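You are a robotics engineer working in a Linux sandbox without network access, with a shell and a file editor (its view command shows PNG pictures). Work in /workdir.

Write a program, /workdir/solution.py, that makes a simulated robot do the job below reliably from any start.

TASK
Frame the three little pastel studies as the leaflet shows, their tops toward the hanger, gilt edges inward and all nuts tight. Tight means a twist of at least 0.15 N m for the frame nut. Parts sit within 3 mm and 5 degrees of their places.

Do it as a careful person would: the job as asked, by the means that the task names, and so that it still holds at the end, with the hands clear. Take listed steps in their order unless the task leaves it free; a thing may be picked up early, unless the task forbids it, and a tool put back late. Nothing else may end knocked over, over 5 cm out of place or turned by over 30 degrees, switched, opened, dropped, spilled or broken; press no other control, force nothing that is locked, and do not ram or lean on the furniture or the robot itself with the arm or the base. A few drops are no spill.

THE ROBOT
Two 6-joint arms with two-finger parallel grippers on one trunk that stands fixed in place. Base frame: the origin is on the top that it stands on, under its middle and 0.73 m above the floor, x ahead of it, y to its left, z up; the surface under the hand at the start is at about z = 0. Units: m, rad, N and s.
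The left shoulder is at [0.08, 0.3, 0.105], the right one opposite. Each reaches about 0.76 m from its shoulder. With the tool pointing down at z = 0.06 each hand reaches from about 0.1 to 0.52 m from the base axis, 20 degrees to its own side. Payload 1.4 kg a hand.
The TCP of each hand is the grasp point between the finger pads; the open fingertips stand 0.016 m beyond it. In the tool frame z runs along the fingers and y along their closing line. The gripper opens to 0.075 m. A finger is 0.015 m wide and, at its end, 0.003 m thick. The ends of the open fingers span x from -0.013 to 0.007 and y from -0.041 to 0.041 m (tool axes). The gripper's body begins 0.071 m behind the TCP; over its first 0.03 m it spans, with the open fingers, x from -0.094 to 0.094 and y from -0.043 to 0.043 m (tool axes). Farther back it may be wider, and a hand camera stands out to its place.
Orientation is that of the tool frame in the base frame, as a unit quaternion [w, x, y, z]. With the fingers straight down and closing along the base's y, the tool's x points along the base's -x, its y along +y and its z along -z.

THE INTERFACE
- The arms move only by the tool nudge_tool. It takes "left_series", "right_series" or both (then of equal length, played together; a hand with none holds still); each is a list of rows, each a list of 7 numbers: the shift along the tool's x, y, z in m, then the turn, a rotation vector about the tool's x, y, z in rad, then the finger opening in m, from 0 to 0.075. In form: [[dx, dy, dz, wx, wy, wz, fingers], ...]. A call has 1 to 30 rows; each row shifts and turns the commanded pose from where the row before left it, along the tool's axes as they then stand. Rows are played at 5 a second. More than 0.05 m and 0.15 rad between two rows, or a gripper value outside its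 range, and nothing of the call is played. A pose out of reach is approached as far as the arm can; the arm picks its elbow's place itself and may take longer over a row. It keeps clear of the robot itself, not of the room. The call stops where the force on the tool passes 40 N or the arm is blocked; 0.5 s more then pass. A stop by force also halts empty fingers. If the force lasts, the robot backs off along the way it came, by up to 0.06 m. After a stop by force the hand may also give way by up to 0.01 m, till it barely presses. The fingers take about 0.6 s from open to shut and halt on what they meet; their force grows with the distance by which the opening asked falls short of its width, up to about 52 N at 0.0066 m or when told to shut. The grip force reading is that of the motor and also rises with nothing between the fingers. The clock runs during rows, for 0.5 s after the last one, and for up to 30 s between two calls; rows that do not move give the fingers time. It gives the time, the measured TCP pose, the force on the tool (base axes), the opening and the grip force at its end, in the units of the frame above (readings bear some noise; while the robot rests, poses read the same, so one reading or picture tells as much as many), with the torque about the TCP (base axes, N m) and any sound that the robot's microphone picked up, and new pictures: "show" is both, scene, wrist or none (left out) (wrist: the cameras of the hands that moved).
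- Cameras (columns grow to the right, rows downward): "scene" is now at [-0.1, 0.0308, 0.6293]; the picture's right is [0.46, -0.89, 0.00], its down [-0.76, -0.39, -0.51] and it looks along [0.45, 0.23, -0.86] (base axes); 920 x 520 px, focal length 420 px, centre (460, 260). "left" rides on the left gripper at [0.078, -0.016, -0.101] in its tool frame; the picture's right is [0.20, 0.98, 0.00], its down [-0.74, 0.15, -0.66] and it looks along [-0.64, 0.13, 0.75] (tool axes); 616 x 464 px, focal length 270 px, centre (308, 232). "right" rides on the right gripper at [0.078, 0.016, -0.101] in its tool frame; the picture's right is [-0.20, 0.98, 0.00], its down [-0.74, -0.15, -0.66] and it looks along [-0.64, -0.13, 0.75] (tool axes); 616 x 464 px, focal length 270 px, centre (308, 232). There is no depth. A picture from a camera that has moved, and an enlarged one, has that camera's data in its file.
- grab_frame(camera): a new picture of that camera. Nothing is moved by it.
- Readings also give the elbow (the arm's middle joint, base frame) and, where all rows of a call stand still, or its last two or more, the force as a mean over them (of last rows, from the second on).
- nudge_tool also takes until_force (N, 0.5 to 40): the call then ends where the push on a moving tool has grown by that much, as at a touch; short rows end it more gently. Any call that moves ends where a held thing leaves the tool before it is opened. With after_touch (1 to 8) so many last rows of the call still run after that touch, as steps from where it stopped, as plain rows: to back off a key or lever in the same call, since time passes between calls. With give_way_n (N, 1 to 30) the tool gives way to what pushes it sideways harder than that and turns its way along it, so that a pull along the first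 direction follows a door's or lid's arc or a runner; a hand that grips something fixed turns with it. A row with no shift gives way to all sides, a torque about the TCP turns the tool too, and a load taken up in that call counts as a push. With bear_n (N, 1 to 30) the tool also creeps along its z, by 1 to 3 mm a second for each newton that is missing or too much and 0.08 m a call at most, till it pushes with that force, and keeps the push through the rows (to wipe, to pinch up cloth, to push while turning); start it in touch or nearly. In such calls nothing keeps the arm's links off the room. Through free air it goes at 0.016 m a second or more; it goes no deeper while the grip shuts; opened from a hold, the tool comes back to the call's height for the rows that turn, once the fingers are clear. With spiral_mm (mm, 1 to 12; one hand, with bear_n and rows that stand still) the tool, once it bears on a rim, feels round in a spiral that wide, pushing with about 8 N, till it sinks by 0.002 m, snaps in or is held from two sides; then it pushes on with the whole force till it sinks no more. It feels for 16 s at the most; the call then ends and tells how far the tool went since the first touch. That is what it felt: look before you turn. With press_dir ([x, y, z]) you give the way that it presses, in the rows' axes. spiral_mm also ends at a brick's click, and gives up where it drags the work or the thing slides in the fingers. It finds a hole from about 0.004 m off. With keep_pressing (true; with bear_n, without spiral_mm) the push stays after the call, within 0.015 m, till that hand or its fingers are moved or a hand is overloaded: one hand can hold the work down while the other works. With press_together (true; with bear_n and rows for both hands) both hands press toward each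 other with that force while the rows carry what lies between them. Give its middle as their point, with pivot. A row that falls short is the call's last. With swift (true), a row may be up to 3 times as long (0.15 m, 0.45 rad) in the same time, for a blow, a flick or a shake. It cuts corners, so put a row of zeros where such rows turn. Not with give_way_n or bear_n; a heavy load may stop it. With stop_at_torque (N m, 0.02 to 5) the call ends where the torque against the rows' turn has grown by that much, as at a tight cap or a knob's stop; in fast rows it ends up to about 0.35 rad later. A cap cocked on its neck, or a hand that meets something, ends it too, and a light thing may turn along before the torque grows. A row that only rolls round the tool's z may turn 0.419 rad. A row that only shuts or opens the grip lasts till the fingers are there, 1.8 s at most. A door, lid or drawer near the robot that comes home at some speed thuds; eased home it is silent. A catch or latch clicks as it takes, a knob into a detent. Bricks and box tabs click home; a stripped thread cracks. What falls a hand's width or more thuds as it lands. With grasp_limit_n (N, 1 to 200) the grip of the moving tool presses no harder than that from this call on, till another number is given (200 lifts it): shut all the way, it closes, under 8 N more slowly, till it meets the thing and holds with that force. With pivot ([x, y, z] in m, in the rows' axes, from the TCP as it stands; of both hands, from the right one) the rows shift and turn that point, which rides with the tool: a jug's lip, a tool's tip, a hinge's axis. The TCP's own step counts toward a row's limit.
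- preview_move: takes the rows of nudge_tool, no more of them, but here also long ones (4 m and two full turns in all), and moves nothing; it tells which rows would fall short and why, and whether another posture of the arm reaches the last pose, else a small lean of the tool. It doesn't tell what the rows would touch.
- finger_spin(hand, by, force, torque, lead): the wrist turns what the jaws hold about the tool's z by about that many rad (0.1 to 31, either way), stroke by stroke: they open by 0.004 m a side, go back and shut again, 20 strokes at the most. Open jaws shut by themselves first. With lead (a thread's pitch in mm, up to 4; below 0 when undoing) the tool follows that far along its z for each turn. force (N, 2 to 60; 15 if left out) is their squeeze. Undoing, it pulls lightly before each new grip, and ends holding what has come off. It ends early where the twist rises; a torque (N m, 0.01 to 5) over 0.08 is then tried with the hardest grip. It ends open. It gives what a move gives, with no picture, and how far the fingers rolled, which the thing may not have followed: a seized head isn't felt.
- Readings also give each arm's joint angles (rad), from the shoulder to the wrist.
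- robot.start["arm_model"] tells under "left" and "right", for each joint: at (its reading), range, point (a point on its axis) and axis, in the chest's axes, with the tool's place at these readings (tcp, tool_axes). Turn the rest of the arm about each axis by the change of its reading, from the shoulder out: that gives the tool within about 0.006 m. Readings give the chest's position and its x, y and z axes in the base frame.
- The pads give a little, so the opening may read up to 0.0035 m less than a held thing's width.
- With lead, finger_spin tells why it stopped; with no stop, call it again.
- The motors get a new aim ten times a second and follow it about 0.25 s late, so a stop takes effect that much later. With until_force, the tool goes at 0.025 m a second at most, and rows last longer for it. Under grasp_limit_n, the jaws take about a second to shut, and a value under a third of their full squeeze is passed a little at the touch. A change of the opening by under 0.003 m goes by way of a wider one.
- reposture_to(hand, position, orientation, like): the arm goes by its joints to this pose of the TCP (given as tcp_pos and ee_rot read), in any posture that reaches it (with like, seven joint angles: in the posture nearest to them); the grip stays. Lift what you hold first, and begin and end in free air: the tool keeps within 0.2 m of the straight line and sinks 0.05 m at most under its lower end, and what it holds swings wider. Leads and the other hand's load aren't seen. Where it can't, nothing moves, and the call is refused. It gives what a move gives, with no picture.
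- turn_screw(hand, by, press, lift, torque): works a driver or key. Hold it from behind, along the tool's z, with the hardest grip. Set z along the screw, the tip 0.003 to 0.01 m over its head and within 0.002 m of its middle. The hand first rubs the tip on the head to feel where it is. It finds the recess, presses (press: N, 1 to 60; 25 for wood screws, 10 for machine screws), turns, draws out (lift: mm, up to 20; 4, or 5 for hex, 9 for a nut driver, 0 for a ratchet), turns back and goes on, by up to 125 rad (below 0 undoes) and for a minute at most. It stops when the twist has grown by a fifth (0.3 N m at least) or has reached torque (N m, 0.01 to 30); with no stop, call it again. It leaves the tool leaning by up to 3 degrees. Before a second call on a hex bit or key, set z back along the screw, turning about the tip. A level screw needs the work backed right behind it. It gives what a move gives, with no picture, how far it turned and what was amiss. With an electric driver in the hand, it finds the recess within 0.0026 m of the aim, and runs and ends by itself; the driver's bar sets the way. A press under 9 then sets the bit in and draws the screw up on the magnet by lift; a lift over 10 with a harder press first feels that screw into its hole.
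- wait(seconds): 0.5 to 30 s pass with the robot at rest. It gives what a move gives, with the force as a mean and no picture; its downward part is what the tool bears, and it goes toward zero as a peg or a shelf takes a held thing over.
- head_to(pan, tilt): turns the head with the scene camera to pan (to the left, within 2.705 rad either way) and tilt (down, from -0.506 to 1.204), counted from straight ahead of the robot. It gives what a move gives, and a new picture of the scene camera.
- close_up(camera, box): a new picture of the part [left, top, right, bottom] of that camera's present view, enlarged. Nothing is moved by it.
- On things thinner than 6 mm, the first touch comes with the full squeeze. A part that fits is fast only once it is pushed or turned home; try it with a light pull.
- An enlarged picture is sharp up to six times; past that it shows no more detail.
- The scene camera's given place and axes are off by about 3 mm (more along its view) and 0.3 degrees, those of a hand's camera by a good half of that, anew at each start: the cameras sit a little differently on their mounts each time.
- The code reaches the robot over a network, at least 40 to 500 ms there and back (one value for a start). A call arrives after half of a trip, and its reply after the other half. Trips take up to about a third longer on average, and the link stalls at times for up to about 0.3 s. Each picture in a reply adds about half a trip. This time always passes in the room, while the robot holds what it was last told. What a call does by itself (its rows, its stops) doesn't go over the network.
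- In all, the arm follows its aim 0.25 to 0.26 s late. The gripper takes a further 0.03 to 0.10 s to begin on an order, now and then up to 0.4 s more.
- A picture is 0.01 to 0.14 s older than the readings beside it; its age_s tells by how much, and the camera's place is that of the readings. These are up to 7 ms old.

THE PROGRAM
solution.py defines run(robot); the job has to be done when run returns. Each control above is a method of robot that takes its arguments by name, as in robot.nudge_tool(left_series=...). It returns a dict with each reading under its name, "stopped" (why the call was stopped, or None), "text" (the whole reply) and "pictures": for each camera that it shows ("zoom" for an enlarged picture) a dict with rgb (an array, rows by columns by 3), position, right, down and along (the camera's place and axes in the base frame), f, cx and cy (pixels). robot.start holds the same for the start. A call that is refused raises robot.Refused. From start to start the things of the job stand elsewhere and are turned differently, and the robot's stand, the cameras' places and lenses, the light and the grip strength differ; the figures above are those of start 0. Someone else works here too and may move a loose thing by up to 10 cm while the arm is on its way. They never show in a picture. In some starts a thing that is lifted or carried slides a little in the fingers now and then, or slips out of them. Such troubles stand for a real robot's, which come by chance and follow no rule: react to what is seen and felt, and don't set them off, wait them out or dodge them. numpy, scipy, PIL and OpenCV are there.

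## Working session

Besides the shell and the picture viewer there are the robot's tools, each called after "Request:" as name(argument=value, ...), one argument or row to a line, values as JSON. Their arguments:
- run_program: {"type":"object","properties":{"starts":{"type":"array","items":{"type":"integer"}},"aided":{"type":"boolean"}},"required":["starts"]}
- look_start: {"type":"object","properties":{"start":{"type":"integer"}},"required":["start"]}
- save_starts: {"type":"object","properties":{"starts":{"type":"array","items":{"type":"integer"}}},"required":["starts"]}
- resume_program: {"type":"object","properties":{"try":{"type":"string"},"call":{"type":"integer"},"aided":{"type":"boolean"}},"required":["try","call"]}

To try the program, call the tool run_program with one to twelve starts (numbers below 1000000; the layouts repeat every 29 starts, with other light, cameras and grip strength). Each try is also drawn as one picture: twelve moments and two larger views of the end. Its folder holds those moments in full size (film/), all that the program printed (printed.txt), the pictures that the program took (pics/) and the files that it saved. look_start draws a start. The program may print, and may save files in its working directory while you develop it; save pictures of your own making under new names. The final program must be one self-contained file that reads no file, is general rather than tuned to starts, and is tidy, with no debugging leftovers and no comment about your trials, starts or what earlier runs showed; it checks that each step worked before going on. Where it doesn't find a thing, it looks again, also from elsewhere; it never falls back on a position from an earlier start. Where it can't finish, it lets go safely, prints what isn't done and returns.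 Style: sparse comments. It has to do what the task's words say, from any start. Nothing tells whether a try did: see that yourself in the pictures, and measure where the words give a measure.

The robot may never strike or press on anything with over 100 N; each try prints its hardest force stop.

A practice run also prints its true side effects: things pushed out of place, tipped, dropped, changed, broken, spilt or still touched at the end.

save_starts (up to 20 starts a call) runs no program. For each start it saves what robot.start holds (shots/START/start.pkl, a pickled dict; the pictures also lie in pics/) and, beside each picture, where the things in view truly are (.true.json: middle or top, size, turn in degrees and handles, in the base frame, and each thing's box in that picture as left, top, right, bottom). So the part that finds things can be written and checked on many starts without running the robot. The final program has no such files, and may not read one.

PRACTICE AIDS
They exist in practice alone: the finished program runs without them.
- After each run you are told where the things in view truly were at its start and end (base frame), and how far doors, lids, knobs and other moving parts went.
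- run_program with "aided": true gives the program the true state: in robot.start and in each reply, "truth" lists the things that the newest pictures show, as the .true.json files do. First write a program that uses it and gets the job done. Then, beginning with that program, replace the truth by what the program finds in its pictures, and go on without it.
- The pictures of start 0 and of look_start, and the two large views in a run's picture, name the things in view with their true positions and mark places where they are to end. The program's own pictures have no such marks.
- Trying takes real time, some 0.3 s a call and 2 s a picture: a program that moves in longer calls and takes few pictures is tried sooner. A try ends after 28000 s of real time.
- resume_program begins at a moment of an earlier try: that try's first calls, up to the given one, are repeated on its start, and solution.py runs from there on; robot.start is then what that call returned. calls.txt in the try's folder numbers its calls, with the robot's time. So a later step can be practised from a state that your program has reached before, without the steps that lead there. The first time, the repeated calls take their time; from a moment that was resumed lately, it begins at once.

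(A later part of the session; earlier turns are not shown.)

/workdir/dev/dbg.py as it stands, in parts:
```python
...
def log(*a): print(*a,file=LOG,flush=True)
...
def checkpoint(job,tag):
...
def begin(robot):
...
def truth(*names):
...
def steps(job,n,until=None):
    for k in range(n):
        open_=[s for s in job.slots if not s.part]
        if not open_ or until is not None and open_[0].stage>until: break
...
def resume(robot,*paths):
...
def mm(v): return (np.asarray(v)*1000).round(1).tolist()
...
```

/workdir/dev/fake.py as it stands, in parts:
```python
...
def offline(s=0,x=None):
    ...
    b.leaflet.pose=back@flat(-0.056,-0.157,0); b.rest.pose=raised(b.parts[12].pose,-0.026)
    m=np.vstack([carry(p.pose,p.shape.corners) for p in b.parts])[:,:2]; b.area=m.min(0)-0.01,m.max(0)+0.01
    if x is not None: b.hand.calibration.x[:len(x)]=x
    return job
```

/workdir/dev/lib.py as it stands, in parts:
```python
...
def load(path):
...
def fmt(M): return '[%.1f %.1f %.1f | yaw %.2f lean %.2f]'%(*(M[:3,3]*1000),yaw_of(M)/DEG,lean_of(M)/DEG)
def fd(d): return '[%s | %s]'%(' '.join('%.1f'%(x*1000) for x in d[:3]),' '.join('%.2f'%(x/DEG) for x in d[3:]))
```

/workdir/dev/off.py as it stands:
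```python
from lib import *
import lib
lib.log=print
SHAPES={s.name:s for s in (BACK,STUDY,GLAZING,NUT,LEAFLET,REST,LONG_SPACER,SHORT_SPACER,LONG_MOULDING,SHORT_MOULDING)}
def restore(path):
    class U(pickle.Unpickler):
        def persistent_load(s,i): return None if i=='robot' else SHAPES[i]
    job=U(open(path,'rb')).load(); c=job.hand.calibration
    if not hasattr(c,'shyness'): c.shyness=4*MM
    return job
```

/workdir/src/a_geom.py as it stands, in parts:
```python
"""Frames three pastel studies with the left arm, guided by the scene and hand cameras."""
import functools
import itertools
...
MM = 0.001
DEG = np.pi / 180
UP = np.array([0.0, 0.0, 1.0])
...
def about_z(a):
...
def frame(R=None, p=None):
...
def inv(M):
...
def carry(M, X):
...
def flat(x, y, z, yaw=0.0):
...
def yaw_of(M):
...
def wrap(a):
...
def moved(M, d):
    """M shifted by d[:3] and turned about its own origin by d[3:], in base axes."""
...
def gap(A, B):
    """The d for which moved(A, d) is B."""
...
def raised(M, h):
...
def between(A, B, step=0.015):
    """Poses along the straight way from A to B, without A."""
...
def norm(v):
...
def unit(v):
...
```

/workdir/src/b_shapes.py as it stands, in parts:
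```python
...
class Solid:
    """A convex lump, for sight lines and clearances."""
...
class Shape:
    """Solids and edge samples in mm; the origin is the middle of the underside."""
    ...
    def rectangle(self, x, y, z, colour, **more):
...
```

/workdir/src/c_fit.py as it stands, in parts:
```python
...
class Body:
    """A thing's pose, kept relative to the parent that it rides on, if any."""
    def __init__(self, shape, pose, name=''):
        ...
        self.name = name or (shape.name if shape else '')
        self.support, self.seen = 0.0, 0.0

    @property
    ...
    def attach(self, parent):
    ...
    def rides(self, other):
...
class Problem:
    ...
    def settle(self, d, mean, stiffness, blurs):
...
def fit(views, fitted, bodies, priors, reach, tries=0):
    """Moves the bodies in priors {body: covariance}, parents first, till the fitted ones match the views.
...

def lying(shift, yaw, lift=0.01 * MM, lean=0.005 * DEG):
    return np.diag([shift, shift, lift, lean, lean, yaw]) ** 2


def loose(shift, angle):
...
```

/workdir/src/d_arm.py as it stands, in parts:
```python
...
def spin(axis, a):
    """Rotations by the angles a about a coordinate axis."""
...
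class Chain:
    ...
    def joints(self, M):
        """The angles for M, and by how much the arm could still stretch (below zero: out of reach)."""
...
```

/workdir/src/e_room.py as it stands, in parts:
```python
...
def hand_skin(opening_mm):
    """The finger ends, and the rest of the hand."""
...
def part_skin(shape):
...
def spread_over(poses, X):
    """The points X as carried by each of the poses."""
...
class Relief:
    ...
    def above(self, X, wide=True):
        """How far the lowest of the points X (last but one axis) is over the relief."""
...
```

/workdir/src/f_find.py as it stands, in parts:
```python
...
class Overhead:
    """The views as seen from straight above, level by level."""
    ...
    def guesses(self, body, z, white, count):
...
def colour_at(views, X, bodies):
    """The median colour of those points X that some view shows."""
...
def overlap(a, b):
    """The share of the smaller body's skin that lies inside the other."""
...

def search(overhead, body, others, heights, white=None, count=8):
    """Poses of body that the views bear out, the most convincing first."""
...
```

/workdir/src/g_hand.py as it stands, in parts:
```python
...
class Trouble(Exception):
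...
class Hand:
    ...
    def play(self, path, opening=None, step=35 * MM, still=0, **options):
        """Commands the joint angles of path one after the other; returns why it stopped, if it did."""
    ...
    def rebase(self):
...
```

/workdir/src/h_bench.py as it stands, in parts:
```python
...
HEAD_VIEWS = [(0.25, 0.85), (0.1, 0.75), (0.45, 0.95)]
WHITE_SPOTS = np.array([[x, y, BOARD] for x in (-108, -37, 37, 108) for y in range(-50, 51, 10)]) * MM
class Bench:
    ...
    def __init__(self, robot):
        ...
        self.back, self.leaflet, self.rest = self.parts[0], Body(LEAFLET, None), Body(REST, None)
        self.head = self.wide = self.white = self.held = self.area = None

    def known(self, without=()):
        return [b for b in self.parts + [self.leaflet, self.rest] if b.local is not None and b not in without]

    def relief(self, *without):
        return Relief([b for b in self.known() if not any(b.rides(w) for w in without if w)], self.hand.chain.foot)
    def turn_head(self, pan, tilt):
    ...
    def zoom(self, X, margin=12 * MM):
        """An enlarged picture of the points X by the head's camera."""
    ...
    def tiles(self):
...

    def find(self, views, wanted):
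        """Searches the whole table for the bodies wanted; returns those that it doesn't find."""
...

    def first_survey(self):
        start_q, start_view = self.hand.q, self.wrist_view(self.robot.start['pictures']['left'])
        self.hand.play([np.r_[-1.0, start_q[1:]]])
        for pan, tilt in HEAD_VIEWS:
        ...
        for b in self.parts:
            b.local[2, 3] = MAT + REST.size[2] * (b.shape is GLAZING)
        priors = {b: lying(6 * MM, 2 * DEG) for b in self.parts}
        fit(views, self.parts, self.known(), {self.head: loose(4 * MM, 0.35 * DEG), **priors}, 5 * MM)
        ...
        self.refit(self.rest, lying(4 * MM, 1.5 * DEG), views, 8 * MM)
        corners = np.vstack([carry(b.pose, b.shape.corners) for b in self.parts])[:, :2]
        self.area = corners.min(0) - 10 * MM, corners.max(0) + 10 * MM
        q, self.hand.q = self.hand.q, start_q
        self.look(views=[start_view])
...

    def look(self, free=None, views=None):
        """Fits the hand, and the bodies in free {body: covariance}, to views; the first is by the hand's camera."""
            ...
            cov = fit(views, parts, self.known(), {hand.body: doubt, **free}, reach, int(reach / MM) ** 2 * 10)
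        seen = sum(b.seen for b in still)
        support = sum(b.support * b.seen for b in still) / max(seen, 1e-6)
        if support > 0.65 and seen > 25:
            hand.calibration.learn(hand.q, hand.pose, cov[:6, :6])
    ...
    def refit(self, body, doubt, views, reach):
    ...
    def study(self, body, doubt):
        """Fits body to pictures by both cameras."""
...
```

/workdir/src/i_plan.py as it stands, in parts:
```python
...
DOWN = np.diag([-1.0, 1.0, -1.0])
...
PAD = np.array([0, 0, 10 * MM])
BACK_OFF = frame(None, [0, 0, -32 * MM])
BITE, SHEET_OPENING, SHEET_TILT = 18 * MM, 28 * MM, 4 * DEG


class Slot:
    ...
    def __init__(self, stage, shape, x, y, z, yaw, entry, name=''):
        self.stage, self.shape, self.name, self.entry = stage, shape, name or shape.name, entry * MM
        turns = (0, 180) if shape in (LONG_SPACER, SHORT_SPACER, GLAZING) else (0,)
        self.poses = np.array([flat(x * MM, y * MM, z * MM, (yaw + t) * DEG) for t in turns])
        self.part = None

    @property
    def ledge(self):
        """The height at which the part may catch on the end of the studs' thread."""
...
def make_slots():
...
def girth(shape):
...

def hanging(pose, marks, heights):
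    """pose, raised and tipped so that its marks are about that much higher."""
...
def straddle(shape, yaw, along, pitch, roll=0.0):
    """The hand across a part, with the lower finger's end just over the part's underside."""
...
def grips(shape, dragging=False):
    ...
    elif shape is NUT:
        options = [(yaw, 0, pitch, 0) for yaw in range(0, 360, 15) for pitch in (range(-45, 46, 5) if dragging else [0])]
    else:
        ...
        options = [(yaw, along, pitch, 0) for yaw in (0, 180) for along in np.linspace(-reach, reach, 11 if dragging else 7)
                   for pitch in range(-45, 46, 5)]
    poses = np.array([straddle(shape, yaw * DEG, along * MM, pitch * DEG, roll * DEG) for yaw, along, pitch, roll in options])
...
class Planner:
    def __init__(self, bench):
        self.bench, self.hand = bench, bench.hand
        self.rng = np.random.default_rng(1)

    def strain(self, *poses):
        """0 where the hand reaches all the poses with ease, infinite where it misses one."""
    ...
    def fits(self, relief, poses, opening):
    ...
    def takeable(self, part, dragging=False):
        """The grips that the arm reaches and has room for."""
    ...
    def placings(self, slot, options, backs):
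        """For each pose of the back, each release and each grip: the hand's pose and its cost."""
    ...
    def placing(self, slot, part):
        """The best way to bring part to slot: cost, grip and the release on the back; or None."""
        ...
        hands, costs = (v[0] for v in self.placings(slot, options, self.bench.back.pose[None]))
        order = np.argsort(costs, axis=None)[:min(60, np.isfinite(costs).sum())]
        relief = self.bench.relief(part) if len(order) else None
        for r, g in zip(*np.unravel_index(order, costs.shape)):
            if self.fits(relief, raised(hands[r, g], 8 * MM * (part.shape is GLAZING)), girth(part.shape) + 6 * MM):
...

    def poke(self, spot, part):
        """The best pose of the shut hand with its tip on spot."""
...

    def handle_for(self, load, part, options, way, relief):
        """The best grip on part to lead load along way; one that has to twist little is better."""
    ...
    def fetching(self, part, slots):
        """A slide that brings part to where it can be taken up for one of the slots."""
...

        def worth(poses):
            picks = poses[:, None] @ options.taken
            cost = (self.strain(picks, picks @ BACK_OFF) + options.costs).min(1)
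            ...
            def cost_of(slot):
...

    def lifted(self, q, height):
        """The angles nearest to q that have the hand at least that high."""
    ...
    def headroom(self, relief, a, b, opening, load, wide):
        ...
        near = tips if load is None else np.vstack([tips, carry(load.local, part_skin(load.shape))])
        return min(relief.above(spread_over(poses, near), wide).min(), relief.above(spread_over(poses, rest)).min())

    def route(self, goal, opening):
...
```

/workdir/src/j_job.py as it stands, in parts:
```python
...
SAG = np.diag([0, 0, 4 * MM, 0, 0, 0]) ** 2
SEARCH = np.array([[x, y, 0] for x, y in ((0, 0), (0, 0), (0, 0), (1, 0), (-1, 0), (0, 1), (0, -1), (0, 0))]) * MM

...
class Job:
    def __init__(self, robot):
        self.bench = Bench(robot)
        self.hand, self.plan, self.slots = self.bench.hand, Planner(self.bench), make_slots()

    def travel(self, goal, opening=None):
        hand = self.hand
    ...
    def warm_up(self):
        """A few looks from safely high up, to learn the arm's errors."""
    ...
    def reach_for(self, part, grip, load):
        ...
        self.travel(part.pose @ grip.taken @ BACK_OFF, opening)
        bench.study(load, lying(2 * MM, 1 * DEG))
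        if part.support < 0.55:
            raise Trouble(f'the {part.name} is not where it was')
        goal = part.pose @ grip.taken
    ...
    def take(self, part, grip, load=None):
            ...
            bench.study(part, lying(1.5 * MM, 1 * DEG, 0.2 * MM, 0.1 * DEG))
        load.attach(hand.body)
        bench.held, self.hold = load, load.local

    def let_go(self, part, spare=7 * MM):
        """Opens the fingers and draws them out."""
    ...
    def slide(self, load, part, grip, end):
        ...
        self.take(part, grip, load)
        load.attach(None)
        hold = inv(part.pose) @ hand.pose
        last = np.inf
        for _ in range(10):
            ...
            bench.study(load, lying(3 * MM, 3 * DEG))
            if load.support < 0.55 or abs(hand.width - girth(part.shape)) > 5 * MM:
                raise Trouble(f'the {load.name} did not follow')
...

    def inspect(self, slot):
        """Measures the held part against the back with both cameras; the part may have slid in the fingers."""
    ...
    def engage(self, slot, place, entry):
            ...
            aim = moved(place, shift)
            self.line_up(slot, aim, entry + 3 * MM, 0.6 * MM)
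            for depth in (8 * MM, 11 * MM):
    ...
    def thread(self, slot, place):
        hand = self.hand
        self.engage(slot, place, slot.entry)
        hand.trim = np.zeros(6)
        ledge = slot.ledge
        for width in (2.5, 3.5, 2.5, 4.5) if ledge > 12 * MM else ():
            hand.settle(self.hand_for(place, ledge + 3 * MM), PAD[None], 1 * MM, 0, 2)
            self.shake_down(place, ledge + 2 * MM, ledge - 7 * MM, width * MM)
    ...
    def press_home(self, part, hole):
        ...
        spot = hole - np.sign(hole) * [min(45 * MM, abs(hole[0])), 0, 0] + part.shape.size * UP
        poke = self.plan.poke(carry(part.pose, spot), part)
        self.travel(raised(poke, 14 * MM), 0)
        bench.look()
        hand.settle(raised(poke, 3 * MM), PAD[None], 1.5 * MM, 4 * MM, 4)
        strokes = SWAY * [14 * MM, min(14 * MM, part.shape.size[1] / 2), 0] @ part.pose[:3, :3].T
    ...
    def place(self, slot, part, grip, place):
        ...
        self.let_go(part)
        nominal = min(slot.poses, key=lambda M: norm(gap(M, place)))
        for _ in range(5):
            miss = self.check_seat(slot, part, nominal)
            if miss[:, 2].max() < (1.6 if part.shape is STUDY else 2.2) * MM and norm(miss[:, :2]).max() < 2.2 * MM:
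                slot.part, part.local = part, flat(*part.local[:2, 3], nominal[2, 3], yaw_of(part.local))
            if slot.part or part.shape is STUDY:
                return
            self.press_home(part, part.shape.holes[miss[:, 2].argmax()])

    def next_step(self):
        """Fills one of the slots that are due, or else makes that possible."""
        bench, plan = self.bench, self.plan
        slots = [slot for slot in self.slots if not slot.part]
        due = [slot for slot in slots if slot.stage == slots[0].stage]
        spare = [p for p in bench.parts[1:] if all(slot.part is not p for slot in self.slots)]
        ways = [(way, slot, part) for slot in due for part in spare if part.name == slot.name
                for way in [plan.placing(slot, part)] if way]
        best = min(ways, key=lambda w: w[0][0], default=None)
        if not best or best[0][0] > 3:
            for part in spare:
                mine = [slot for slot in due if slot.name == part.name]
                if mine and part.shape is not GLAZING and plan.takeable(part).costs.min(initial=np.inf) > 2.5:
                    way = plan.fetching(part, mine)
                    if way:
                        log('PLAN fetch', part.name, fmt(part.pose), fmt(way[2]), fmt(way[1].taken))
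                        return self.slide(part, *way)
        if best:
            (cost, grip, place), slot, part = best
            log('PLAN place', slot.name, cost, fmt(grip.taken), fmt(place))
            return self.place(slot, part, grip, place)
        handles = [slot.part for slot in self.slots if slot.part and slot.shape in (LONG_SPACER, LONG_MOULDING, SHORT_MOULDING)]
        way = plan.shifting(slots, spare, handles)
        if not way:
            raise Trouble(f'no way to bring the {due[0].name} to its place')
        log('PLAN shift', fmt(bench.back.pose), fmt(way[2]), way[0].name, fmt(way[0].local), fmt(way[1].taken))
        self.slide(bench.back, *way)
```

```bash
cd /workdir; cp -r src /tmp/src_before_nuts; python3 - <<'EOF'
def sub(p, a, b, n=1):
    s=open(p).read()
    assert s.count(a)>=1, (p,a)
    if n==1: assert s.count(a)==1, (p,a,s.count(a))
    open(p,'w').write(s.replace(a,b))

# ---- shapes / bodies
sub('src/c_fit.py', "self.support, self.seen = 0.0, 0.0", "self.support, self.seen = 0.0, 0.0\n        self.seated = self.askew = False")
sub('src/c_fit.py', '''def lying(shift''', '''def agreement(bodies):
    """The support of the bodies taken together, and how much of them was seen."""
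    seen = sum(b.seen for b in bodies)
    return sum(b.support * b.seen for b in bodies) / max(seen, 1e-6), seen


def lying(shift''')

# ---- planner
P='src/i_plan.py'
sub(P, "BITE, SHEET_OPENING, SHEET_TILT = 18 * MM, 28 * MM, 4 * DEG", "BITE, SHEET_OPENING, SHEET_TILT = 18 * MM, 28 * MM, 4 * DEG\nNUT_OPENING, STROKE = 38 * MM, np.arange(119, -120, -7) * DEG")
sub(P, """        turns = (0, 180) if shape in (LONG_SPACER, SHORT_SPACER, GLAZING) else (0,)
""", """        turns = range(0, 360, {NUT: 20, LONG_SPACER: 180, SHORT_SPACER: 180, GLAZING: 180}.get(shape, 360))
""")
sub(P, """        self.part = None

    @property
    def ledge""", """        self.part, self.tight = None, shape is not NUT

    @property
    def done(self):
        return self.part is not None and self.tight

    @property
    def ledge""")
sub(P, "for pitch in (range(-45, 46, 5) if dragging else [0])]", "for pitch in range(-45, 46, 5)]")
sub(P, """        self.rng = np.random.default_rng(1)
""", """        self.rng, self.whim = np.random.default_rng(1), 0.01
""")
sub(P, """        order = np.argsort(costs, axis=None)[:min(60, np.isfinite(costs).sum())]
        relief = self.bench.relief(part) if len(order) else None
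""", """        order = np.argsort(costs + self.whim * self.rng.random(costs.shape), axis=None)[:min(100, np.isfinite(costs).sum())]
        relief = self.bench.relief(part) if len(order) else None
""")
s=open(P).read()
a=s.index("    def poke(self"); b=s.index("    def handle_for")
s=s[:a]+'''    def circling(self, slot, backs):
        """For each pose of the back: the upright hand at the nut in slot, turned step by step."""
        centres = (backs @ slot.poses[0])[:, :3, 3]
        away = centres - self.hand.chain.foot
        hands = np.tile(straddle(NUT, 0, 0, 0), (len(backs), len(STROKE), 1, 1))
        hands[..., :3, :3] = spin(2, np.arctan2(away[:, 1], away[:, 0])[:, None] + STROKE) @ DOWN
        hands[..., :3, 3] += centres[:, None]
        return hands

    def stroke(self, slot):
        """The hand's poses for the longest good stroke that tightens the nut in slot; or None."""
        hands = self.circling(slot, self.bench.back.pose[None])[0]
        costs, relief = self.strain(hands, raised(hands, 20 * MM)), self.bench.relief(slot.part)
        tips, rest = relief.hand(hands, NUT_OPENING)
        costs[(tips < 0) | (rest < 12 * MM)] = np.inf
        runs = [((costs[k:k + n] - 1.8).sum(), k, n) for n in range(12, 26) for k in range(len(hands) - n + 1)]
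        cost, k, n = min(runs)
        return hands[k:k + n] if np.isfinite(cost) else None

    def poke(self, spot, part, stroke=np.zeros(3)):
        """The best pose of the shut hand with its tip on spot, from where it can make stroke; or None."""
        options = np.array(list(itertools.product(range(0, 360, 15), range(-55, 66, 5)))) * DEG
        heading = np.arctan2(*(spot - self.hand.chain.foot)[1::-1])
        poses = spin(2, heading) @ spin(1, -options[:, 1]) @ spin(2, options[:, 0]) @ DOWN
        poses = np.array([frame(R) for R in poses])
        ends = spread_over(poses, hand_skin(0)[0])
        poses[:, :3, 3] = spot - np.take_along_axis(ends, ends[..., 2].argmin(1)[:, None, None], 1)[:, 0]
        costs = self.strain(poses, raised(poses, 20 * MM)) + options[:, 1] ** 2 + 0.2 * wrap(options[:, 0]) ** 2
        relief = self.bench.relief(part)
        for k in np.argsort(costs)[:min(60, np.isfinite(costs).sum())]:
            if self.fits(relief, raised(between(moved(poses[k], stroke), poses[k]), 1 * MM), 0).all():
                return poses[k]

    def raking(self, nut):
        """How to draw a nut that is too far away for a grip nearer: the hand's pose on it and the stroke; or None."""
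        relief, inward = self.bench.relief(nut), unit((self.hand.chain.foot - nut.pose[:3, 3]) * [1, 1, 0])
        for length, angle in itertools.product((80 * MM, 50 * MM, 25 * MM), (0, 15, -15, 30, -30, 45, -45)):
            stroke = about_z(angle * DEG) @ inward * length
            way = between(nut.pose, moved(nut.pose, stroke), 6 * MM)
            if relief.above(spread_over(way, sole_of(NUT))).min() > 0:
                poke = self.poke(nut.pose[:3, 3] + NUT.size * UP - 3 * MM * unit(stroke), nut, stroke)
                if poke is not None:
                    return poke, stroke

    def slide_for(self, load, handles, worth, checked):
        """How to slide load to a better pose: the part to hold, the grip and the end pose; or None.

        worth rates many poses roughly, checked rates one with all that may stand in the way."""
        relief, start, sole = self.bench.relief(load), load.pose, sole_of(load.shape)
        steps = self.rng.uniform(-1, 1, (6000, 3)) * [0.35, 0.2, 2.0] * self.rng.uniform(0, 1, (6000, 3)) ** 1.5
        ends = np.array([moved(start, [x, y, 0, 0, 0, a * (load.shape is not NUT)]) for x, y, a in steps])
        low, high = self.bench.area
        corners = spread_over(ends, load.shape.corners)[..., :2]
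        ends = ends[((corners > low) & (corners < high)).all((1, 2))]
        ends = np.array(list(itertools.islice((M for M in ends if relief.above(carry(M, sole)) > 0), 700)) or [start])
        effort = np.array([norm(gap(start, M) * [1, 1, 0, 0, 0, load.shape.size[0] / 2]) for M in ends])
        rough, now = worth(ends), min(worth(start[None])[0], checked(start))
        choices = [(part, self.takeable(part, True)) for part in handles]
        best, tried = (0, None), 0
        for k in np.argsort(effort - rough):
            if rough[k] - effort[k] - now <= best[0] or tried > 25:
                break
            way = between(start, ends[k], 6 * MM)
            if relief.above(spread_over(way, sole), False).min() < 0:
                continue
            cost, part, grip = min((self.handle_for(load, part, options, way, relief) for part, options in choices),
                                   key=lambda r: r[0])
            if rough[k] - effort[k] - now - 0.05 * cost > best[0]:
                tried += 1
                gain = min(rough[k], checked(ends[k])) - effort[k] - now - 0.05 * cost
                best = max(best, (gain, (part, grip, ends[k])), key=lambda r: r[0])
        return best[1]

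'''+s[b:]
a=s.index("        def worth(poses):\n            picks"); b=s.index("    def lifted")
s=s[:a]+'''        relief, opening = self.bench.relief(part), girth(part.shape) + 12 * MM

        def worth(poses, checked=False):
            picks = poses[:, None] @ options.taken
            costs = self.strain(picks, picks @ BACK_OFF) + options.costs
            if checked:
                costs[~(self.fits(relief, picks, opening) & self.fits(relief, picks @ BACK_OFF, opening))] = np.inf
            cost, far = costs.min(1), norm(poses[:, :2, 3] - self.hand.chain.foot[:2])
            return np.where(np.isfinite(cost), 3 - 0.2 * np.minimum(cost, 8), -3 * np.abs(far - 0.35))

        return self.slide_for(part, [part], worth, lambda pose: worth(pose[None], True)[0])

    def shifting(self, slots, handles):
        """A slide of the back after which as many of the slots as may be can be filled, in their order."""
        bench, start = self.bench, self.bench.back.pose
        parts = {slot: [p for p in bench.spare() if p.name == slot.name] for slot in slots}
        options = {part: self.takeable(part) for part in bench.spare() if part.shape is not NUT}

        def tally(cost_of):
            worth, alive = 0, True
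            for _, group in itertools.groupby(slots, lambda slot: slot.stage):
                costs = np.array([cost_of(slot) for slot in group])
                worth = worth + (alive * np.isfinite(costs) * (1 - 0.08 * np.minimum(costs, 8))).sum(0)
                alive = alive & np.isfinite(costs).all(0)
                if not np.any(alive):
                    break
            return worth

        def rough_cost(slot, backs):
            if slot.shape is NUT:
                hands = self.circling(slot, backs)
                return np.sort(self.strain(hands, raised(hands, 20 * MM)))[:, :18].mean(1)
            some = max((options[p] for p in parts[slot]), key=lambda o: len(o.costs))
            some = some if len(some.costs) else grips(slot.shape)
            return self.placings(slot, some[np.argsort(some.costs)[:100]], backs)[1].min((1, 2))

        def exact_cost(slot):
            if slot.shape is NUT:
                way = self.stroke(slot)
                return np.inf if way is None else (25 - len(way)) / 6
            ways = [self.placing(slot, part) for part in parts[slot] if len(options[part].costs)]
            return min([np.inf] + [way[0] for way in ways if way]) if ways else 0.0

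        def checked(back):
            bench.back.pose = back
            worth = tally(exact_cost)
            bench.back.pose = start
            return worth

        return self.slide_for(bench.back, handles, lambda backs: tally(lambda slot: rough_cost(slot, backs)), checked)

'''+s[b:]
s=s.replace('''def hanging(pose''','''def sole_of(shape):
    """Points that cover a part's footprint, just off the ground."""
    return np.unique((part_skin(shape) * [1, 1, 0] / (4 * MM)).round(), axis=0) * 4 * MM + 3 * MM * UP


def hanging(pose''')
s=s.replace("""        return min(relief.above(spread_over(poses, near), wide).min(), relief.above(spread_over(poses, rest)).min())
""","""        near, rest = spread_over(poses, near), spread_over(poses, rest)
        strays = near[..., 2].min() - MAT - 10 * MM if wide else np.inf  # a flat part may have been moved into the way
        return min(relief.above(near, wide).min(), relief.above(rest).min(), strays)
""")
open(P,'w').write(s)

# ---- finding
P='src/f_find.py'
s=open(P).read()
a=s.index("def search(")
s=s[:a]+'''def merged(back, riders):
    """One shape for the back with the parts on it."""
    whole = Shape('back', *BACK.size / MM)
    places = [(b.shape, inv(back.pose) @ b.pose) for b in [back] + riders]
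    whole.solids = [Solid(carry(M, solid.corners)) for shape, M in places if shape is not GLAZING for solid in shape.solids]
    for s, M in places:
        p, R = carry(M, s.p), M[:3, :3].T
        covered = np.any([solid.distance(p + 2 * MM * UP) < 0.5 * MM for solid in whole.solids], 0)
        whole.rows += list(np.c_[p, s.along @ R, s.inward @ R, s.colour, s.n1 @ R, s.n2 @ R, s.span, s.weight, s.flank][~covered])
    return whole.done()


def search(overhead, body, others, heights, white=None, count=8):
    """Poses of body that the views bear out, the most convincing first. Off its first height it may lie askew."""
    found = []
    for z in heights:
        for pose in overhead.guesses(body, z, white, count):
            trial = Body(body.shape, pose, body.name)
            trial.askew = z != heights[0]
            if any(overlap(trial, b) > 0.3 for b in others):
                continue
            reach = (14 if body.shape in (STUDY, LEAFLET) or trial.askew else 6) * MM
            lift, lean = (5 * MM, 6 * DEG) if trial.askew else (1.5 * MM, 0.005 * DEG)
            fit(overhead.views, [trial], others + [trial], {trial: lying(reach / 2, reach / body.shape.size[0], lift, lean)},
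                reach, 300)
            if trial.support > 0.6 and trial.seen > 0.12 * body.shape.weight.sum():
                found.append(trial)
    return sorted(found, key=lambda b: 0.05 * b.askew - b.support * b.seen / (b.seen + 10))
'''
open(P,'w').write(s)

# ---- bench
P='src/h_bench.py'
s=open(P).read()
s=s.replace("""        self.head = self.wide = self.white = self.held = self.area = None
""","""        self.head = self.wide = self.white = self.held = self.area = None
        self.parking = np.r_[-1.0, self.hand.q[1:]]
""")
s=s.replace("""    def relief(self""","""    def spare(self):
        return [b for b in self.parts[1:] if not b.seated]

    def agreement(self, body):
        return agreement([b for b in self.known() if b.rides(body)])

    def relief(self""")
a=s.index("    def find(self"); b=s.index("    def first_survey")
s=s[:a]+'''    def find(self, views, wanted, rises=()):
        """Searches the whole table for the bodies wanted, also that much higher up; returns those that it doesn't find."""
        for b in wanted:
            b.parent = b.local = None
        overhead = Overhead(views, [b for b in [self.leaflet] if b.local is not None])
        for (shape, name), group in itertools.groupby(wanted, lambda b: (b.shape, b.name)):
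            group = list(group)
            if shape is STUDY and self.white is None:
                continue
            heights = [MAT + REST.size[2] * (shape is GLAZING)] + [MAT + rise for rise in rises]
            for trial in search(overhead, group[0], self.known([self.rest]), heights, self.white, 6 + 2 * len(group)):
                if group and all(overlap(trial, b) < 0.3 for b in self.known([self.rest])):
                    body = group.pop(0)
                    body.askew = trial.askew or abs(trial.pose[2, 3] - heights[0]) > 2.5 * MM
                    body.pose = trial.pose
            if shape is BACK and not group:
                self.white = colour_at(views, carry(self.back.pose, WHITE_SPOTS), [])
        return [b for b in wanted if b.local is None]

    def strays(self, views):
        """The loose things that the views don't show where they are thought to be."""
        things = [b for b in [self.back] + self.spare() if b.local is not None]
        before = [b.local for b in things]
        fit(views, self.known([self.leaflet]), self.known(), {b: lying(1.5 * MM, 0.7 * DEG) for b in things}, 4 * MM)
        for b, b.local in zip(things, before):
            pass
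        return [b for b in things for support, seen in [self.agreement(b)] if support < 0.5 and seen > 0.1 * b.shape.weight.sum()]

    def survey_again(self):
        """With the arm out of the way, searches for whatever is lost or has moved."""
        for attempt, (pan, tilt) in enumerate(HEAD_VIEWS[:1] + HEAD_VIEWS[::-1]):
            if attempt:
                self.turn_head(pan, tilt)
            views = self.tiles()
            if attempt:
                fit(views, self.known([self.leaflet]), self.known(), {self.head: loose(4 * MM, 0.35 * DEG)}, 12 * MM, 1000)
            strays = self.strays(views)
            if self.back in strays:
                whole = Body(merged(self.back, [b for b in self.parts if b.seated]), None)
                found = search(Overhead(views, [self.leaflet]), whole, [self.leaflet], [MAT])
                self.back.pose = flat(*found[0].pose[:2, 3], MAT, yaw_of(found[0].pose)) if found else self.back.pose
                strays = self.strays(views)
            lost = [b for b in self.spare() if b in strays or b.local is None]
            missing = self.find(views, lost, np.array([10, 20, 33, 47]) * MM) + [self.back] * (self.back in strays)
            for b in lost:
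                if b.local is not None and not b.askew:
                    b.local[2, 3] = MAT + REST.size[2] * (b.shape is GLAZING)
                    self.refit(b, lying(3 * MM, 1 * DEG), views, 5 * MM)
            if not missing:
                return
        raise Trouble('not found: ' + ', '.join(b.name for b in missing))

'''+s[b:]
s=s.replace("""        for b, b.local in zip(things, before):
            pass
""","""        for b, local in zip(things, before):
            b.local = local
""")
s=s.replace("self.hand.play([np.r_[-1.0, start_q[1:]]])","self.hand.play([self.parking])")
s=s.replace("""            b.local[2, 3] = MAT + REST.size[2] * (b.shape is GLAZING)
        priors""","""            b.local[2, 3], b.askew = MAT + REST.size[2] * (b.shape is GLAZING), False
        priors""")
s=s.replace("""        seen = sum(b.seen for b in still)
        support = sum(b.support * b.seen for b in still) / max(seen, 1e-6)
""","""        support, seen = agreement(still)
""")
open(P,'w').write(s)

# ---- job
P='src/j_job.py'
s=open(P).read()
s=s.replace("SEARCH = np","TWIST = 0.22\nSEARCH = np")
s=s.replace("""Planner(self.bench), make_slots()
""","""Planner(self.bench), make_slots()
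        self.hold = self.origin = None
""")
s=s.replace("""        bench.study(load, lying(2 * MM, 1 * DEG))
        if part.support < 0.55:
""","""        bench.study(load, loose(5 * MM, 4 * DEG) if load.askew else lying(2 * MM, 1 * DEG))
        if bench.agreement(load)[0] < 0.55:
""")
s=s.replace("""        load.attach(hand.body)
        bench.held, self.hold = load, load.local
""","""        self.origin, load.askew = load.pose, False
        load.attach(hand.body)
        bench.held, self.hold = load, load.local
""")
s=s.replace("""        load.attach(None)
        hold = inv(part.pose)""","""        load.attach(None)
        bench.held = None
        hold = inv(part.pose)""")
s=s.replace("if load.support < 0.55 or abs(hand.width","if bench.agreement(load)[0] < 0.55 or abs(hand.width")
s=s.replace('''    def inspect(self, slot):''','''    def rake(self, nut, poke, stroke):
        """Draws a nut over the mat with the shut fingers on its top."""
        bench, hand = self.bench, self.hand
        self.travel(raised(poke, 20 * MM), 0)
        before = nut.pose[:3, 3]
        bench.study(nut, lying(2 * MM, 1 * DEG))
        if nut.support < 0.55:
            raise Trouble('the nut is not where it was')
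        poke = moved(poke, nut.pose[:3, 3] - before)
        hand.settle(raised(poke, 2 * MM), PAD[None], 1.5 * MM, 10 * MM, 9)
        log('over nut', fd(gap(poke, hand.pose)), hand.force)
        hand.go([raised(poke, -10 * MM)], step=3 * MM)
        log('on nut', fd(gap(poke, hand.pose)), hand.force)
        before = hand.pose[:3, 3]
        hand.go(raised(between(poke, moved(poke, stroke)), -10 * MM), step=5 * MM)
        log('raked', fd(gap(moved(poke, stroke), hand.pose)), hand.force)
        nut.pose = moved(nut.pose, (hand.pose[:3, 3] - before) * [1, 1, 0])
        hand.trim = np.zeros(6)
        hand.go([raised(hand.pose, 35 * MM)], step=10 * MM, still=2)
        bench.study(nut, lying(8 * MM, 1 * DEG))
        log('nut', fmt(nut.pose), nut.support); truth('nut')
        if nut.support < 0.55:
            raise Trouble('the nut did not follow')

    def inspect(self, slot):''')
s=s.replace("""        self.engage(slot, place, slot.entry)
        hand.trim = np.zeros(6)
""","""        self.engage(slot, place, slot.entry)
        hand.trim = np.zeros(6)
        if slot.shape is NUT:
            return
""")
s=s.replace("self.line_up(slot, aim, entry + 3 * MM, 0.6 * MM)","self.line_up(slot, aim, entry + 3 * MM, (0.8 if part.shape is NUT else 0.6) * MM)")
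s=s.replace("""        poke = self.plan.poke(carry(part.pose, spot), part)
""","""        poke = self.plan.poke(carry(part.pose, spot), part)
        if poke is None:
            raise Trouble(f'no way to press on the {part.name}')
""")
a=s.index("        nominal = min(slot.poses")
s=s[:a]+'''        nominal = min(slot.poses, key=lambda M: norm(gap(M, place)))
        highest = {STUDY: 1.6, NUT: 9}.get(part.shape, 2.2) * MM
        for _ in range(5):
            miss = self.check_seat(slot, part, nominal)
            if miss[:, 2].max() < highest and norm(miss[:, :2]).max() < 2.2 * MM:
                slot.part, part.seated = part, True
                part.local = flat(*part.local[:2, 3], nominal[2, 3] + 3 * MM * (part.shape is NUT), yaw_of(part.local))
            if slot.part or part.shape in (STUDY, NUT):
                return
            self.press_home(part, part.shape.holes[miss[:, 2].argmax()])

    def tighten(self, slot, way):
        """Turns the nut down stroke by stroke along way, till it holds against TWIST at the very start of one."""
        bench, hand, nut = self.bench, self.hand, slot.part
        self.travel(way[0] @ BACK_OFF, NUT_OPENING)
        turned, snug = 0.0, False
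        for count in range(60):
            if count % 4 == 0:
                bench.study(bench.back, lying(2 * MM, 1.5 * DEG))
                if bench.agreement(bench.back)[0] < 0.55:
                    raise Trouble('lost sight of the frame')
                way[:, :2, 3] = (bench.back.pose @ slot.poses[0])[:2, 3]
                hand.go(between(hand.pose, raised(way[0], 2 * MM)), step=10 * MM)
                hand.settle(raised(way[0], 2 * MM), PAD[None], 1.2 * MM, 0, 3)
                hand.trim = np.zeros(6)
            hand.grip(0)
            if abs(hand.width - girth(NUT) + 1 * MM) > 3 * MM:
                slot.part, nut.seated = None, False
                raise Trouble('the nut is not on its stud')
            stop = hand.play([hand.calibration.joints(M) for M in way[1:]], step=(8 if snug else 35) * MM, stop_at_torque=TWIST)
            reached = int(np.argmin([norm(gap(M, hand.pose)[3:]) for M in way]))
            log('stroke', count, reached, stop, hand.torque, hand.force, fd(gap(way[reached], hand.pose)), fmt(bench.back.pose))
            hand.grip(NUT_OPENING)
            if stop and 'torque' not in stop:
                raise Trouble(f'the arm stopped: {stop}')
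            turned += (STROKE[0] - STROKE[reached]) / (2 * np.pi)
            nut.local = raised(slot.poses[0], max(3 * MM - turned * 0.5 * MM, 0))
            slot.tight, snug = bool(stop) and snug and reached < 4, bool(stop)
            if slot.tight or turned > 12:
                break
            hand.go(raised(way[reached::-1], 2 * MM), still=1)
        hand.go(between(hand.pose, hand.pose @ BACK_OFF), step=12 * MM)
        miss = self.check_seat(slot, nut, slot.poses[0])
        slot.tight, nut.local = slot.tight and miss[0, 2] < 2.5 * MM, slot.poses[0]
        log('TIGHT', slot.tight, turned)
        if not slot.tight:
            raise Trouble('the nut does not get tight')

    def fetch(self, slots):
        """Brings nearer a part for one of the slots that is hard to take up; tells whether it did."""
        bench, plan = self.bench, self.plan
        distance = lambda part: norm(part.pose[:3, 3] - self.hand.chain.foot)
        for part in sorted(bench.spare(), key=distance):
            mine = [slot for slot in slots if slot.name == part.name]
            if not mine or part.shape is GLAZING or plan.takeable(part).costs.min(initial=np.inf) < 2.5:
                continue
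            way = plan.fetching(part, mine)
            if way:
                log('PLAN fetch', part.name, fmt(part.pose), fmt(way[2]), fmt(way[1].taken))
                self.slide(part, *way)
                return True
            way = plan.raking(part) if part.shape is NUT and distance(part) > 0.55 else None
            if way:
                log('PLAN rake', fmt(part.pose), fmt(way[0]), mm(way[1]))
                self.rake(part, *way)
                return True
        return False

    def next_step(self):
        """Fills or tightens one of the slots that are due, or else makes that possible."""
        bench, plan = self.bench, self.plan
        slots = [slot for slot in self.slots if not slot.done]
        due = [slot for slot in slots if slot.stage == slots[0].stage and (slot.shape is not NUT or plan.stroke(slot) is not None)]
        for slot in due:
            if slot.part:
                log('PLAN tighten', fmt(slot.poses[0]), len(plan.stroke(slot)))
                return self.tighten(slot, plan.stroke(slot))
        ways = [(way, slot, part) for slot in due for part in bench.spare() if part.name == slot.name
                for way in [plan.placing(slot, part)] if way]
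        best = min(ways, key=lambda w: w[0][0], default=None)
        if (not best or best[0][0] > 3) and self.fetch(due):
            return
        if best:
            (cost, grip, place), slot, part = best
            log('PLAN place', slot.name, cost, fmt(grip.taken), fmt(place))
            return self.place(slot, part, grip, place)
        handles = [b for b in bench.parts if b.seated and b.shape in (LONG_SPACER, LONG_MOULDING, SHORT_MOULDING)]
        way = plan.shifting(slots, handles) if handles else None
        if not way:
            raise Trouble(f'no way to bring the {slots[0].name} to its place')
        log('PLAN shift', fmt(bench.back.pose), fmt(way[2]), way[0].name, fmt(way[0].local), fmt(way[1].taken))
        self.slide(bench.back, *way)

    def put_back(self, part):
        """Returns the held part to where it was taken from."""
        hand, goal = self.hand, self.origin @ inv(part.local)
        hand.go([raised(hand.pose, 12 * MM)], step=6 * MM)
        self.travel(raised(goal, 12 * MM))
        hand.settle(goal, PAD[None], 2 * MM, 10 * MM, 7)
        self.let_go(part)

    def withdraw(self):
        """Empties the hand without dropping anything and takes the arm out of the way."""
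        bench, hand, part = self.bench, self.hand, self.bench.held
        hand.rebase()
        if part and hand.width > 1 * MM:
            with contextlib.suppress(Trouble):
                self.put_back(part)
        if bench.held:
            part.attach(None)
            part.local, bench.held = part.local if hand.width > 1 * MM else None, None
        if hand.opening < 1 * MM < hand.width:
            hand.play([], hand.width + 10 * MM, still=1)
        hand.play([self.plan.lifted(hand.q, hand.pose[2, 3] + 30 * MM)], step=10 * MM)
        hand.play([self.plan.lifted(q, 0.16) for q in (hand.q, bench.parking)], still=3)

    def work(self):
        bench, setbacks = self.bench, 0
        bench.first_survey()
        self.warm_up()
        for _ in range(70):
            if all(slot.done for slot in self.slots):
                return
            try:
                corners = np.vstack([carry(b.pose, b.shape.corners) for b in bench.parts])
                for stray in bench.strays([bench.zoom(corners)]):
                    raise Trouble(f'the {stray.name} has moved')
                self.next_step()
                step_done(self)
            except Trouble as trouble:
                print('Setback:', trouble)
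                setback(self, trouble)
                setbacks += 1
                if setbacks > 12:
                    raise
                self.plan.whim += 0.2
                self.withdraw()
                bench.survey_again()


def run(robot):
    job = Job(robot)
    try:
        job.work()
    except (Trouble, robot.Refused) as trouble:
        print('Giving up:', trouble)
    job.withdraw()
    left = [slot.name if slot.part is None else 'tightening a nut' for slot in job.slots if not slot.done]
    print('Not done: ' + ', '.join(left) if left else 'The studies are framed and all four nuts are tight.')
'''
open(P,'w').write(s)
sub('src/a_geom.py','import functools','import contextlib\nimport functools')
EOF
cat > dev/t_plan.py <<'EOF'
from fake import *
import sys, resource
job=offline(int(sys.argv[1]), eval(sys.argv[2]) if len(sys.argv)>2 else None); b=job.bench; plan=job.plan
lib.mm=lambda v:(np.asarray(v)*1000).round(1).tolist()
def place(slot,part,grip,pl):
    part.pose=b.back.pose@min(slot.poses,key=lambda M:norm(gap(M,pl))); part.attach(b.back); slot.part=part; part.seated=True
def slide(load,part,grip,end): load.pose=end
def rake(nut,poke,stroke): nut.pose=moved(nut.pose,stroke)
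def tighten(slot,way): slot.tight=True
job.place,job.slide,job.rake,job.tighten=place,slide,rake,tighten
t00=time.time()
for it in range(45):
    if all(s.done for s in job.slots): print('DONE',it); break
    t0=time.time()
    try: job.next_step()
    except Trouble as t: print('STUCK',t); break
    if time.time()-t0>2: print('   %.1fs'%(time.time()-t0))
print('total %.0fs, %d MB'%(time.time()-t00,resource.getrusage(resource.RUSAGE_SELF).ru_maxrss/1024))
EOF
cd dev; python3 t_plan.py 6 | cut -c1-200
```

```text
PLAN place pear 0.0 [0.0 0.0 21.5 | yaw 0.00 lean 180.00] [-74.1 0.1 12.7 | yaw 0.00 lean 4.72]
PLAN place hill 0.6075179951534173 [0.0 0.0 21.5 | yaw 0.00 lean 180.00] [72.7 0.2 18.0 | yaw 0.00 lean 16.19]
PLAN place birch 1.125 [-1.6 0.0 23.0 | yaw 90.00 lean 171.00] [-0.1 0.1 12.7 | yaw 0.00 lean 4.72]
PLAN fetch long spacer [753.0 250.0 9.0 | yaw 178.00 lean 0.00] [567.2 270.0 9.0 | yaw 174.49 lean 0.00] [130.0 -0.0 20.7 | yaw 180.00 lean 150.00]
PLAN place long spacer 0.4711111111111111 [15.9 -0.0 21.0 | yaw 180.00 lean 165.00] [0.0 68.0 12.0 | yaw 180.00 lean 0.00]
PLAN fetch long spacer [755.0 298.0 9.0 | yaw 178.00 lean 0.00] [594.8 303.7 9.0 | yaw 178.19 lean 0.00] [130.0 -0.0 20.7 | yaw 180.00 lean 150.00]
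PLAN place long spacer 0.946367317379361 [16.8 -0.0 21.0 | yaw 180.00 lean 160.00] [0.0 -68.0 12.0 | yaw 180.00 lean 0.00]
PLAN place short spacer 0.0 [0.0 0.0 20.0 | yaw 0.00 lean 180.00] [-125.0 0.0 12.0 | yaw -90.00 lean 0.00]
PLAN shift [519.4 149.5 9.0 | yaw -2.00 lean 0.00] [517.4 195.9 9.0 | yaw -73.98 lean 0.00] long spacer [0.0 -68.0 12.0 | yaw 180.00 lean 0.00] [76.7 -0.0 20.8 | yaw 180.00 lean 170.00]
   4.2s
PLAN place short spacer 1.552171162041376 [-18.3 0.0 20.7 | yaw 0.00 lean 150.00] [125.0 0.0 12.0 | yaw 90.00 lean 0.00]
PLAN shift [517.4 195.9 9.0 | yaw -73.98 lean 0.00] [536.2 192.3 9.0 | yaw -63.11 lean 0.00] long spacer [0.0 -68.0 12.0 | yaw 180.00 lean 0.00] [-24.1 0.0 20.5 | yaw 180.00 lean 175.00]
PLAN place glazing 2.7282631467222815 [-29.8 -75.6 6.0 | yaw 160.92 lean 124.39] [0.0 0.2 34.7 | yaw 0.00 lean 4.00]
PLAN place long moulding 0.3511979570179661 [-15.1 0.0 20.8 | yaw 0.00 lean 170.00] [0.0 -68.0 33.0 | yaw 0.00 lean 0.00]
PLAN place long moulding 2.5344100152133624 [29.3 0.0 20.2 | yaw 0.00 lean 165.00] [0.0 68.0 33.0 | yaw 180.00 lean 0.00]
PLAN place short moulding 0.16000000000000003 [1.7 -0.0 20.8 | yaw 180.00 lean 170.00] [-125.0 0.0 33.0 | yaw -90.00 lean 0.00]
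PLAN shift [536.2 192.3 9.0 | yaw -63.11 lean 0.00] [390.0 160.2 9.0 | yaw -81.00 lean 0.00] long moulding [0.0 -68.0 33.0 | yaw 0.00 lean 0.00] [-1.7 0.0 20.8 | yaw 0.00 lean 170.00]
PLAN place short moulding 0.44084086511256393 [-1.7 0.0 20.8 | yaw 0.00 lean 170.00] [125.0 0.0 33.0 | yaw 90.00 lean 0.00]
PLAN place nut 0.0 [0.0 0.0 21.5 | yaw 0.00 lean 180.00] [-125.0 -68.0 47.0 | yaw -140.00 lean 0.00]
PLAN tighten [-125.0 -68.0 47.0 | yaw 0.00 lean 0.00] 25
PLAN place nut 0.004842608461350406 [0.0 0.0 21.5 | yaw 0.00 lean 180.00] [-125.0 68.0 47.0 | yaw -120.00 lean 0.00]
PLAN tighten [-125.0 68.0 47.0 | yaw 0.00 lean 0.00] 25
PLAN rake [706.0 202.0 9.0 | yaw 178.00 lean 0.00] [700.3 202.5 39.1 | yaw 21.38 lean 130.00] [-79.1, 12.0, 0.0]
PLAN place nut 1.5217002026021365 [5.0 -0.0 22.2 | yaw 180.00 lean 150.00] [125.0 -68.0 47.0 | yaw -120.00 lean 0.00]
PLAN tighten [125.0 -68.0 47.0 | yaw 0.00 lean 0.00] 16
PLAN shift [390.0 160.2 9.0 | yaw -81.00 lean 0.00] [320.2 202.0 9.0 | yaw -92.49 lean 0.00] long moulding [0.0 -68.0 33.0 | yaw 0.00 lean 0.00] [-20.4 0.0 20.0 | yaw 0.00 lean 180.00]
PLAN rake [766.0 200.0 9.0 | yaw 178.00 lean 0.00] [756.7 203.5 36.0 | yaw -53.05 lean 115.00] [-79.2, 11.2, 0.0]
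PLAN fetch nut [686.8 211.2 9.0 | yaw 178.00 lean 0.00] [531.9 336.0 9.0 | yaw 178.00 lean 0.00] [6.1 -3.5 20.8 | yaw 150.00 lean 135.00]
PLAN place nut 0.0995327887696698 [0.2 0.8 21.7 | yaw 75.00 lean 175.00] [125.0 68.0 47.0 | yaw -120.00 lean 0.00]
PLAN tighten [125.0 68.0 47.0 | yaw 0.00 lean 0.00] 25
DONE 29
total 13s, 264 MB/workdir/src/g_hand.py:44: RuntimeWarning: divide by zero encountered in scalar divide
  self.miss *= min(1, 6 * MM / norm(self.miss[:3]))
```

```bash
cd /workdir; python3 - <<'EOF'
import json,glob
for s in (0,6):
    for f in glob.glob(f'shots/{s}/pics/*.true.json'):
        for t in json.load(open(f))['things']:
            if any(k in t['name'] for k in ('board','leaflet','back','rest')) : print(s,f[-22:],t['name'],t['centre'],t['size'],t['yaw'])
EOF
cd dev; python3 - <<'EOF'
from off import *
job=restore('/workdir/runs/036_start6/ck_554.pkl'); print(job.bench.area, job.hand.chain.foot)
EOF
```

```text
0 cs/000_scene.true.json frame back [0.501, 0.146, 0.039] [0.27, 0.179, 0.06] -179.0
0 cs/000_right.true.json frame back [0.501, 0.146, 0.039] [0.27, 0.179, 0.06] -179.0
0 ics/000_left.true.json frame back [0.501, 0.146, 0.039] [0.27, 0.179, 0.06] -179.0
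6 cs/000_scene.true.json frame back [0.519, 0.138, 0.039] [0.27, 0.179, 0.06] 178.0
6 cs/000_right.true.json frame back [0.519, 0.138, 0.039] [0.27, 0.179, 0.06] 178.0
6 ics/000_left.true.json frame back [0.519, 0.138, 0.039] [0.27, 0.179, 0.06] 178.0
(array([ 0.1483, -0.1182]), array([0.9013, 0.3541])) [0.06   0.2999 0.1051]
```

```bash
cd /workdir; python3 - <<'EOF'
def sub(p, a, b):
    s=open(p).read()
    assert s.count(a)==1, (p,a,s.count(a))
    open(p,'w').write(s.replace(a,b))
sub('src/h_bench.py','''        corners = np.vstack([carry(b.pose, b.shape.corners) for b in self.parts])[:, :2]
        self.area = corners.min(0) - 10 * MM, corners.max(0) + 10 * MM
''','''        self.mark_area()
''')
sub('src/h_bench.py','''    def look(self''','''    def mark_area(self):
        """The parts were laid out within a rectangle that is square to the leaflet; there is mat all over it."""
        axes = about_z(yaw_of(self.leaflet.pose))[:2, :2]
        corners = self.corners()[:, :2] @ axes
        self.area = axes, corners.min(0), corners.max(0)

    def inside(self, X):
        """How far the points X are within that rectangle."""
        axes, low, high = self.area
        return np.minimum(X[..., :2] @ axes - low, high - X[..., :2] @ axes).min(-1)

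    def look(self''')
sub('src/h_bench.py','''    def agreement(self''','''    def corners(self):
        return np.vstack([carry(b.pose, b.shape.corners) for b in self.parts])

    def agreement(self''')
sub('src/i_plan.py','''        low, high = self.bench.area
        corners = spread_over(ends, load.shape.corners)[..., :2]
        ends = ends[((corners > low) & (corners < high)).all((1, 2))]
''','''        ends = ends[self.bench.inside(spread_over(ends, load.shape.corners)).min(1) > -10 * MM]
        ends = ends[self.bench.inside(ends[:, :3, 3]) > 20 * MM]
''')
sub('src/j_job.py','''                corners = np.vstack([carry(b.pose, b.shape.corners) for b in bench.parts])
                for stray in bench.strays([bench.zoom(corners)]):
''','''                for stray in bench.strays([bench.zoom(bench.corners())]):
''')
sub('src/g_hand.py',"6 * MM / norm(self.miss[:3]))","6 * MM / max(norm(self.miss[:3]), 1e-9))")
sub('dev/fake.py',"    m=np.vstack([carry(p.pose,p.shape.corners) for p in b.parts])[:,:2]; b.area=m.min(0)-0.01,m.max(0)+0.01\n","    b.mark_area()\n")
EOF
cat >> dev/dbg.py <<'EOF'
    b=job.bench
    if not hasattr(b,'parking'):
        b.parking=np.r_[-1.0,0.447,1.33,1.382,1.566,0.009]; job.plan.whim=0.01; job.origin=None
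        for p in b.known(): p.askew=False; p.seated=any(s.part is p for s in job.slots)
        old=job.slots; job.slots=make_slots()
        for s,o in zip(job.slots,old): s.part=o.part
        b.area=(about_z(-2*DEG)[:2,:2],np.array([0.15,-0.09]),np.array([0.88,0.345]))
def step_done(job): checkpoint(job,'step')
def setback(job,t): log('TROUBLE',t); log(traceback.format_exc()[-700:]); checkpoint(job,'trouble')
lib.step_done,lib.setback=step_done,setback
EOF
python3 - <<'EOF'
s=open('/workdir/dev/dbg.py').read()
s=s.replace("open_=[s for s in job.slots if not s.part]","open_=[s for s in job.slots if not s.done]")
open('/workdir/dev/dbg.py','w').write(s)
EOF
cat > solution.py <<'EOF'
import sys; sys.path.insert(0,'/workdir/dev')
from dbg import *
def run(robot):
    robot=begin(robot)
    job=resume(robot,('036_start6',554))
    b=job.bench; plan=job.plan
    log('strays',b.strays([b.zoom(b.corners())]))
    for nut in b.parts[-2:]:
        way=plan.raking(nut)
        log('PLAN rake', fmt(nut.pose), fmt(way[0]), mm(way[1]))
        try: job.rake(nut,*way)
        except Trouble as t: log('TROUBLE',t); return
        checkpoint(job,'rake')
EOF
```

```text
(no output)
```

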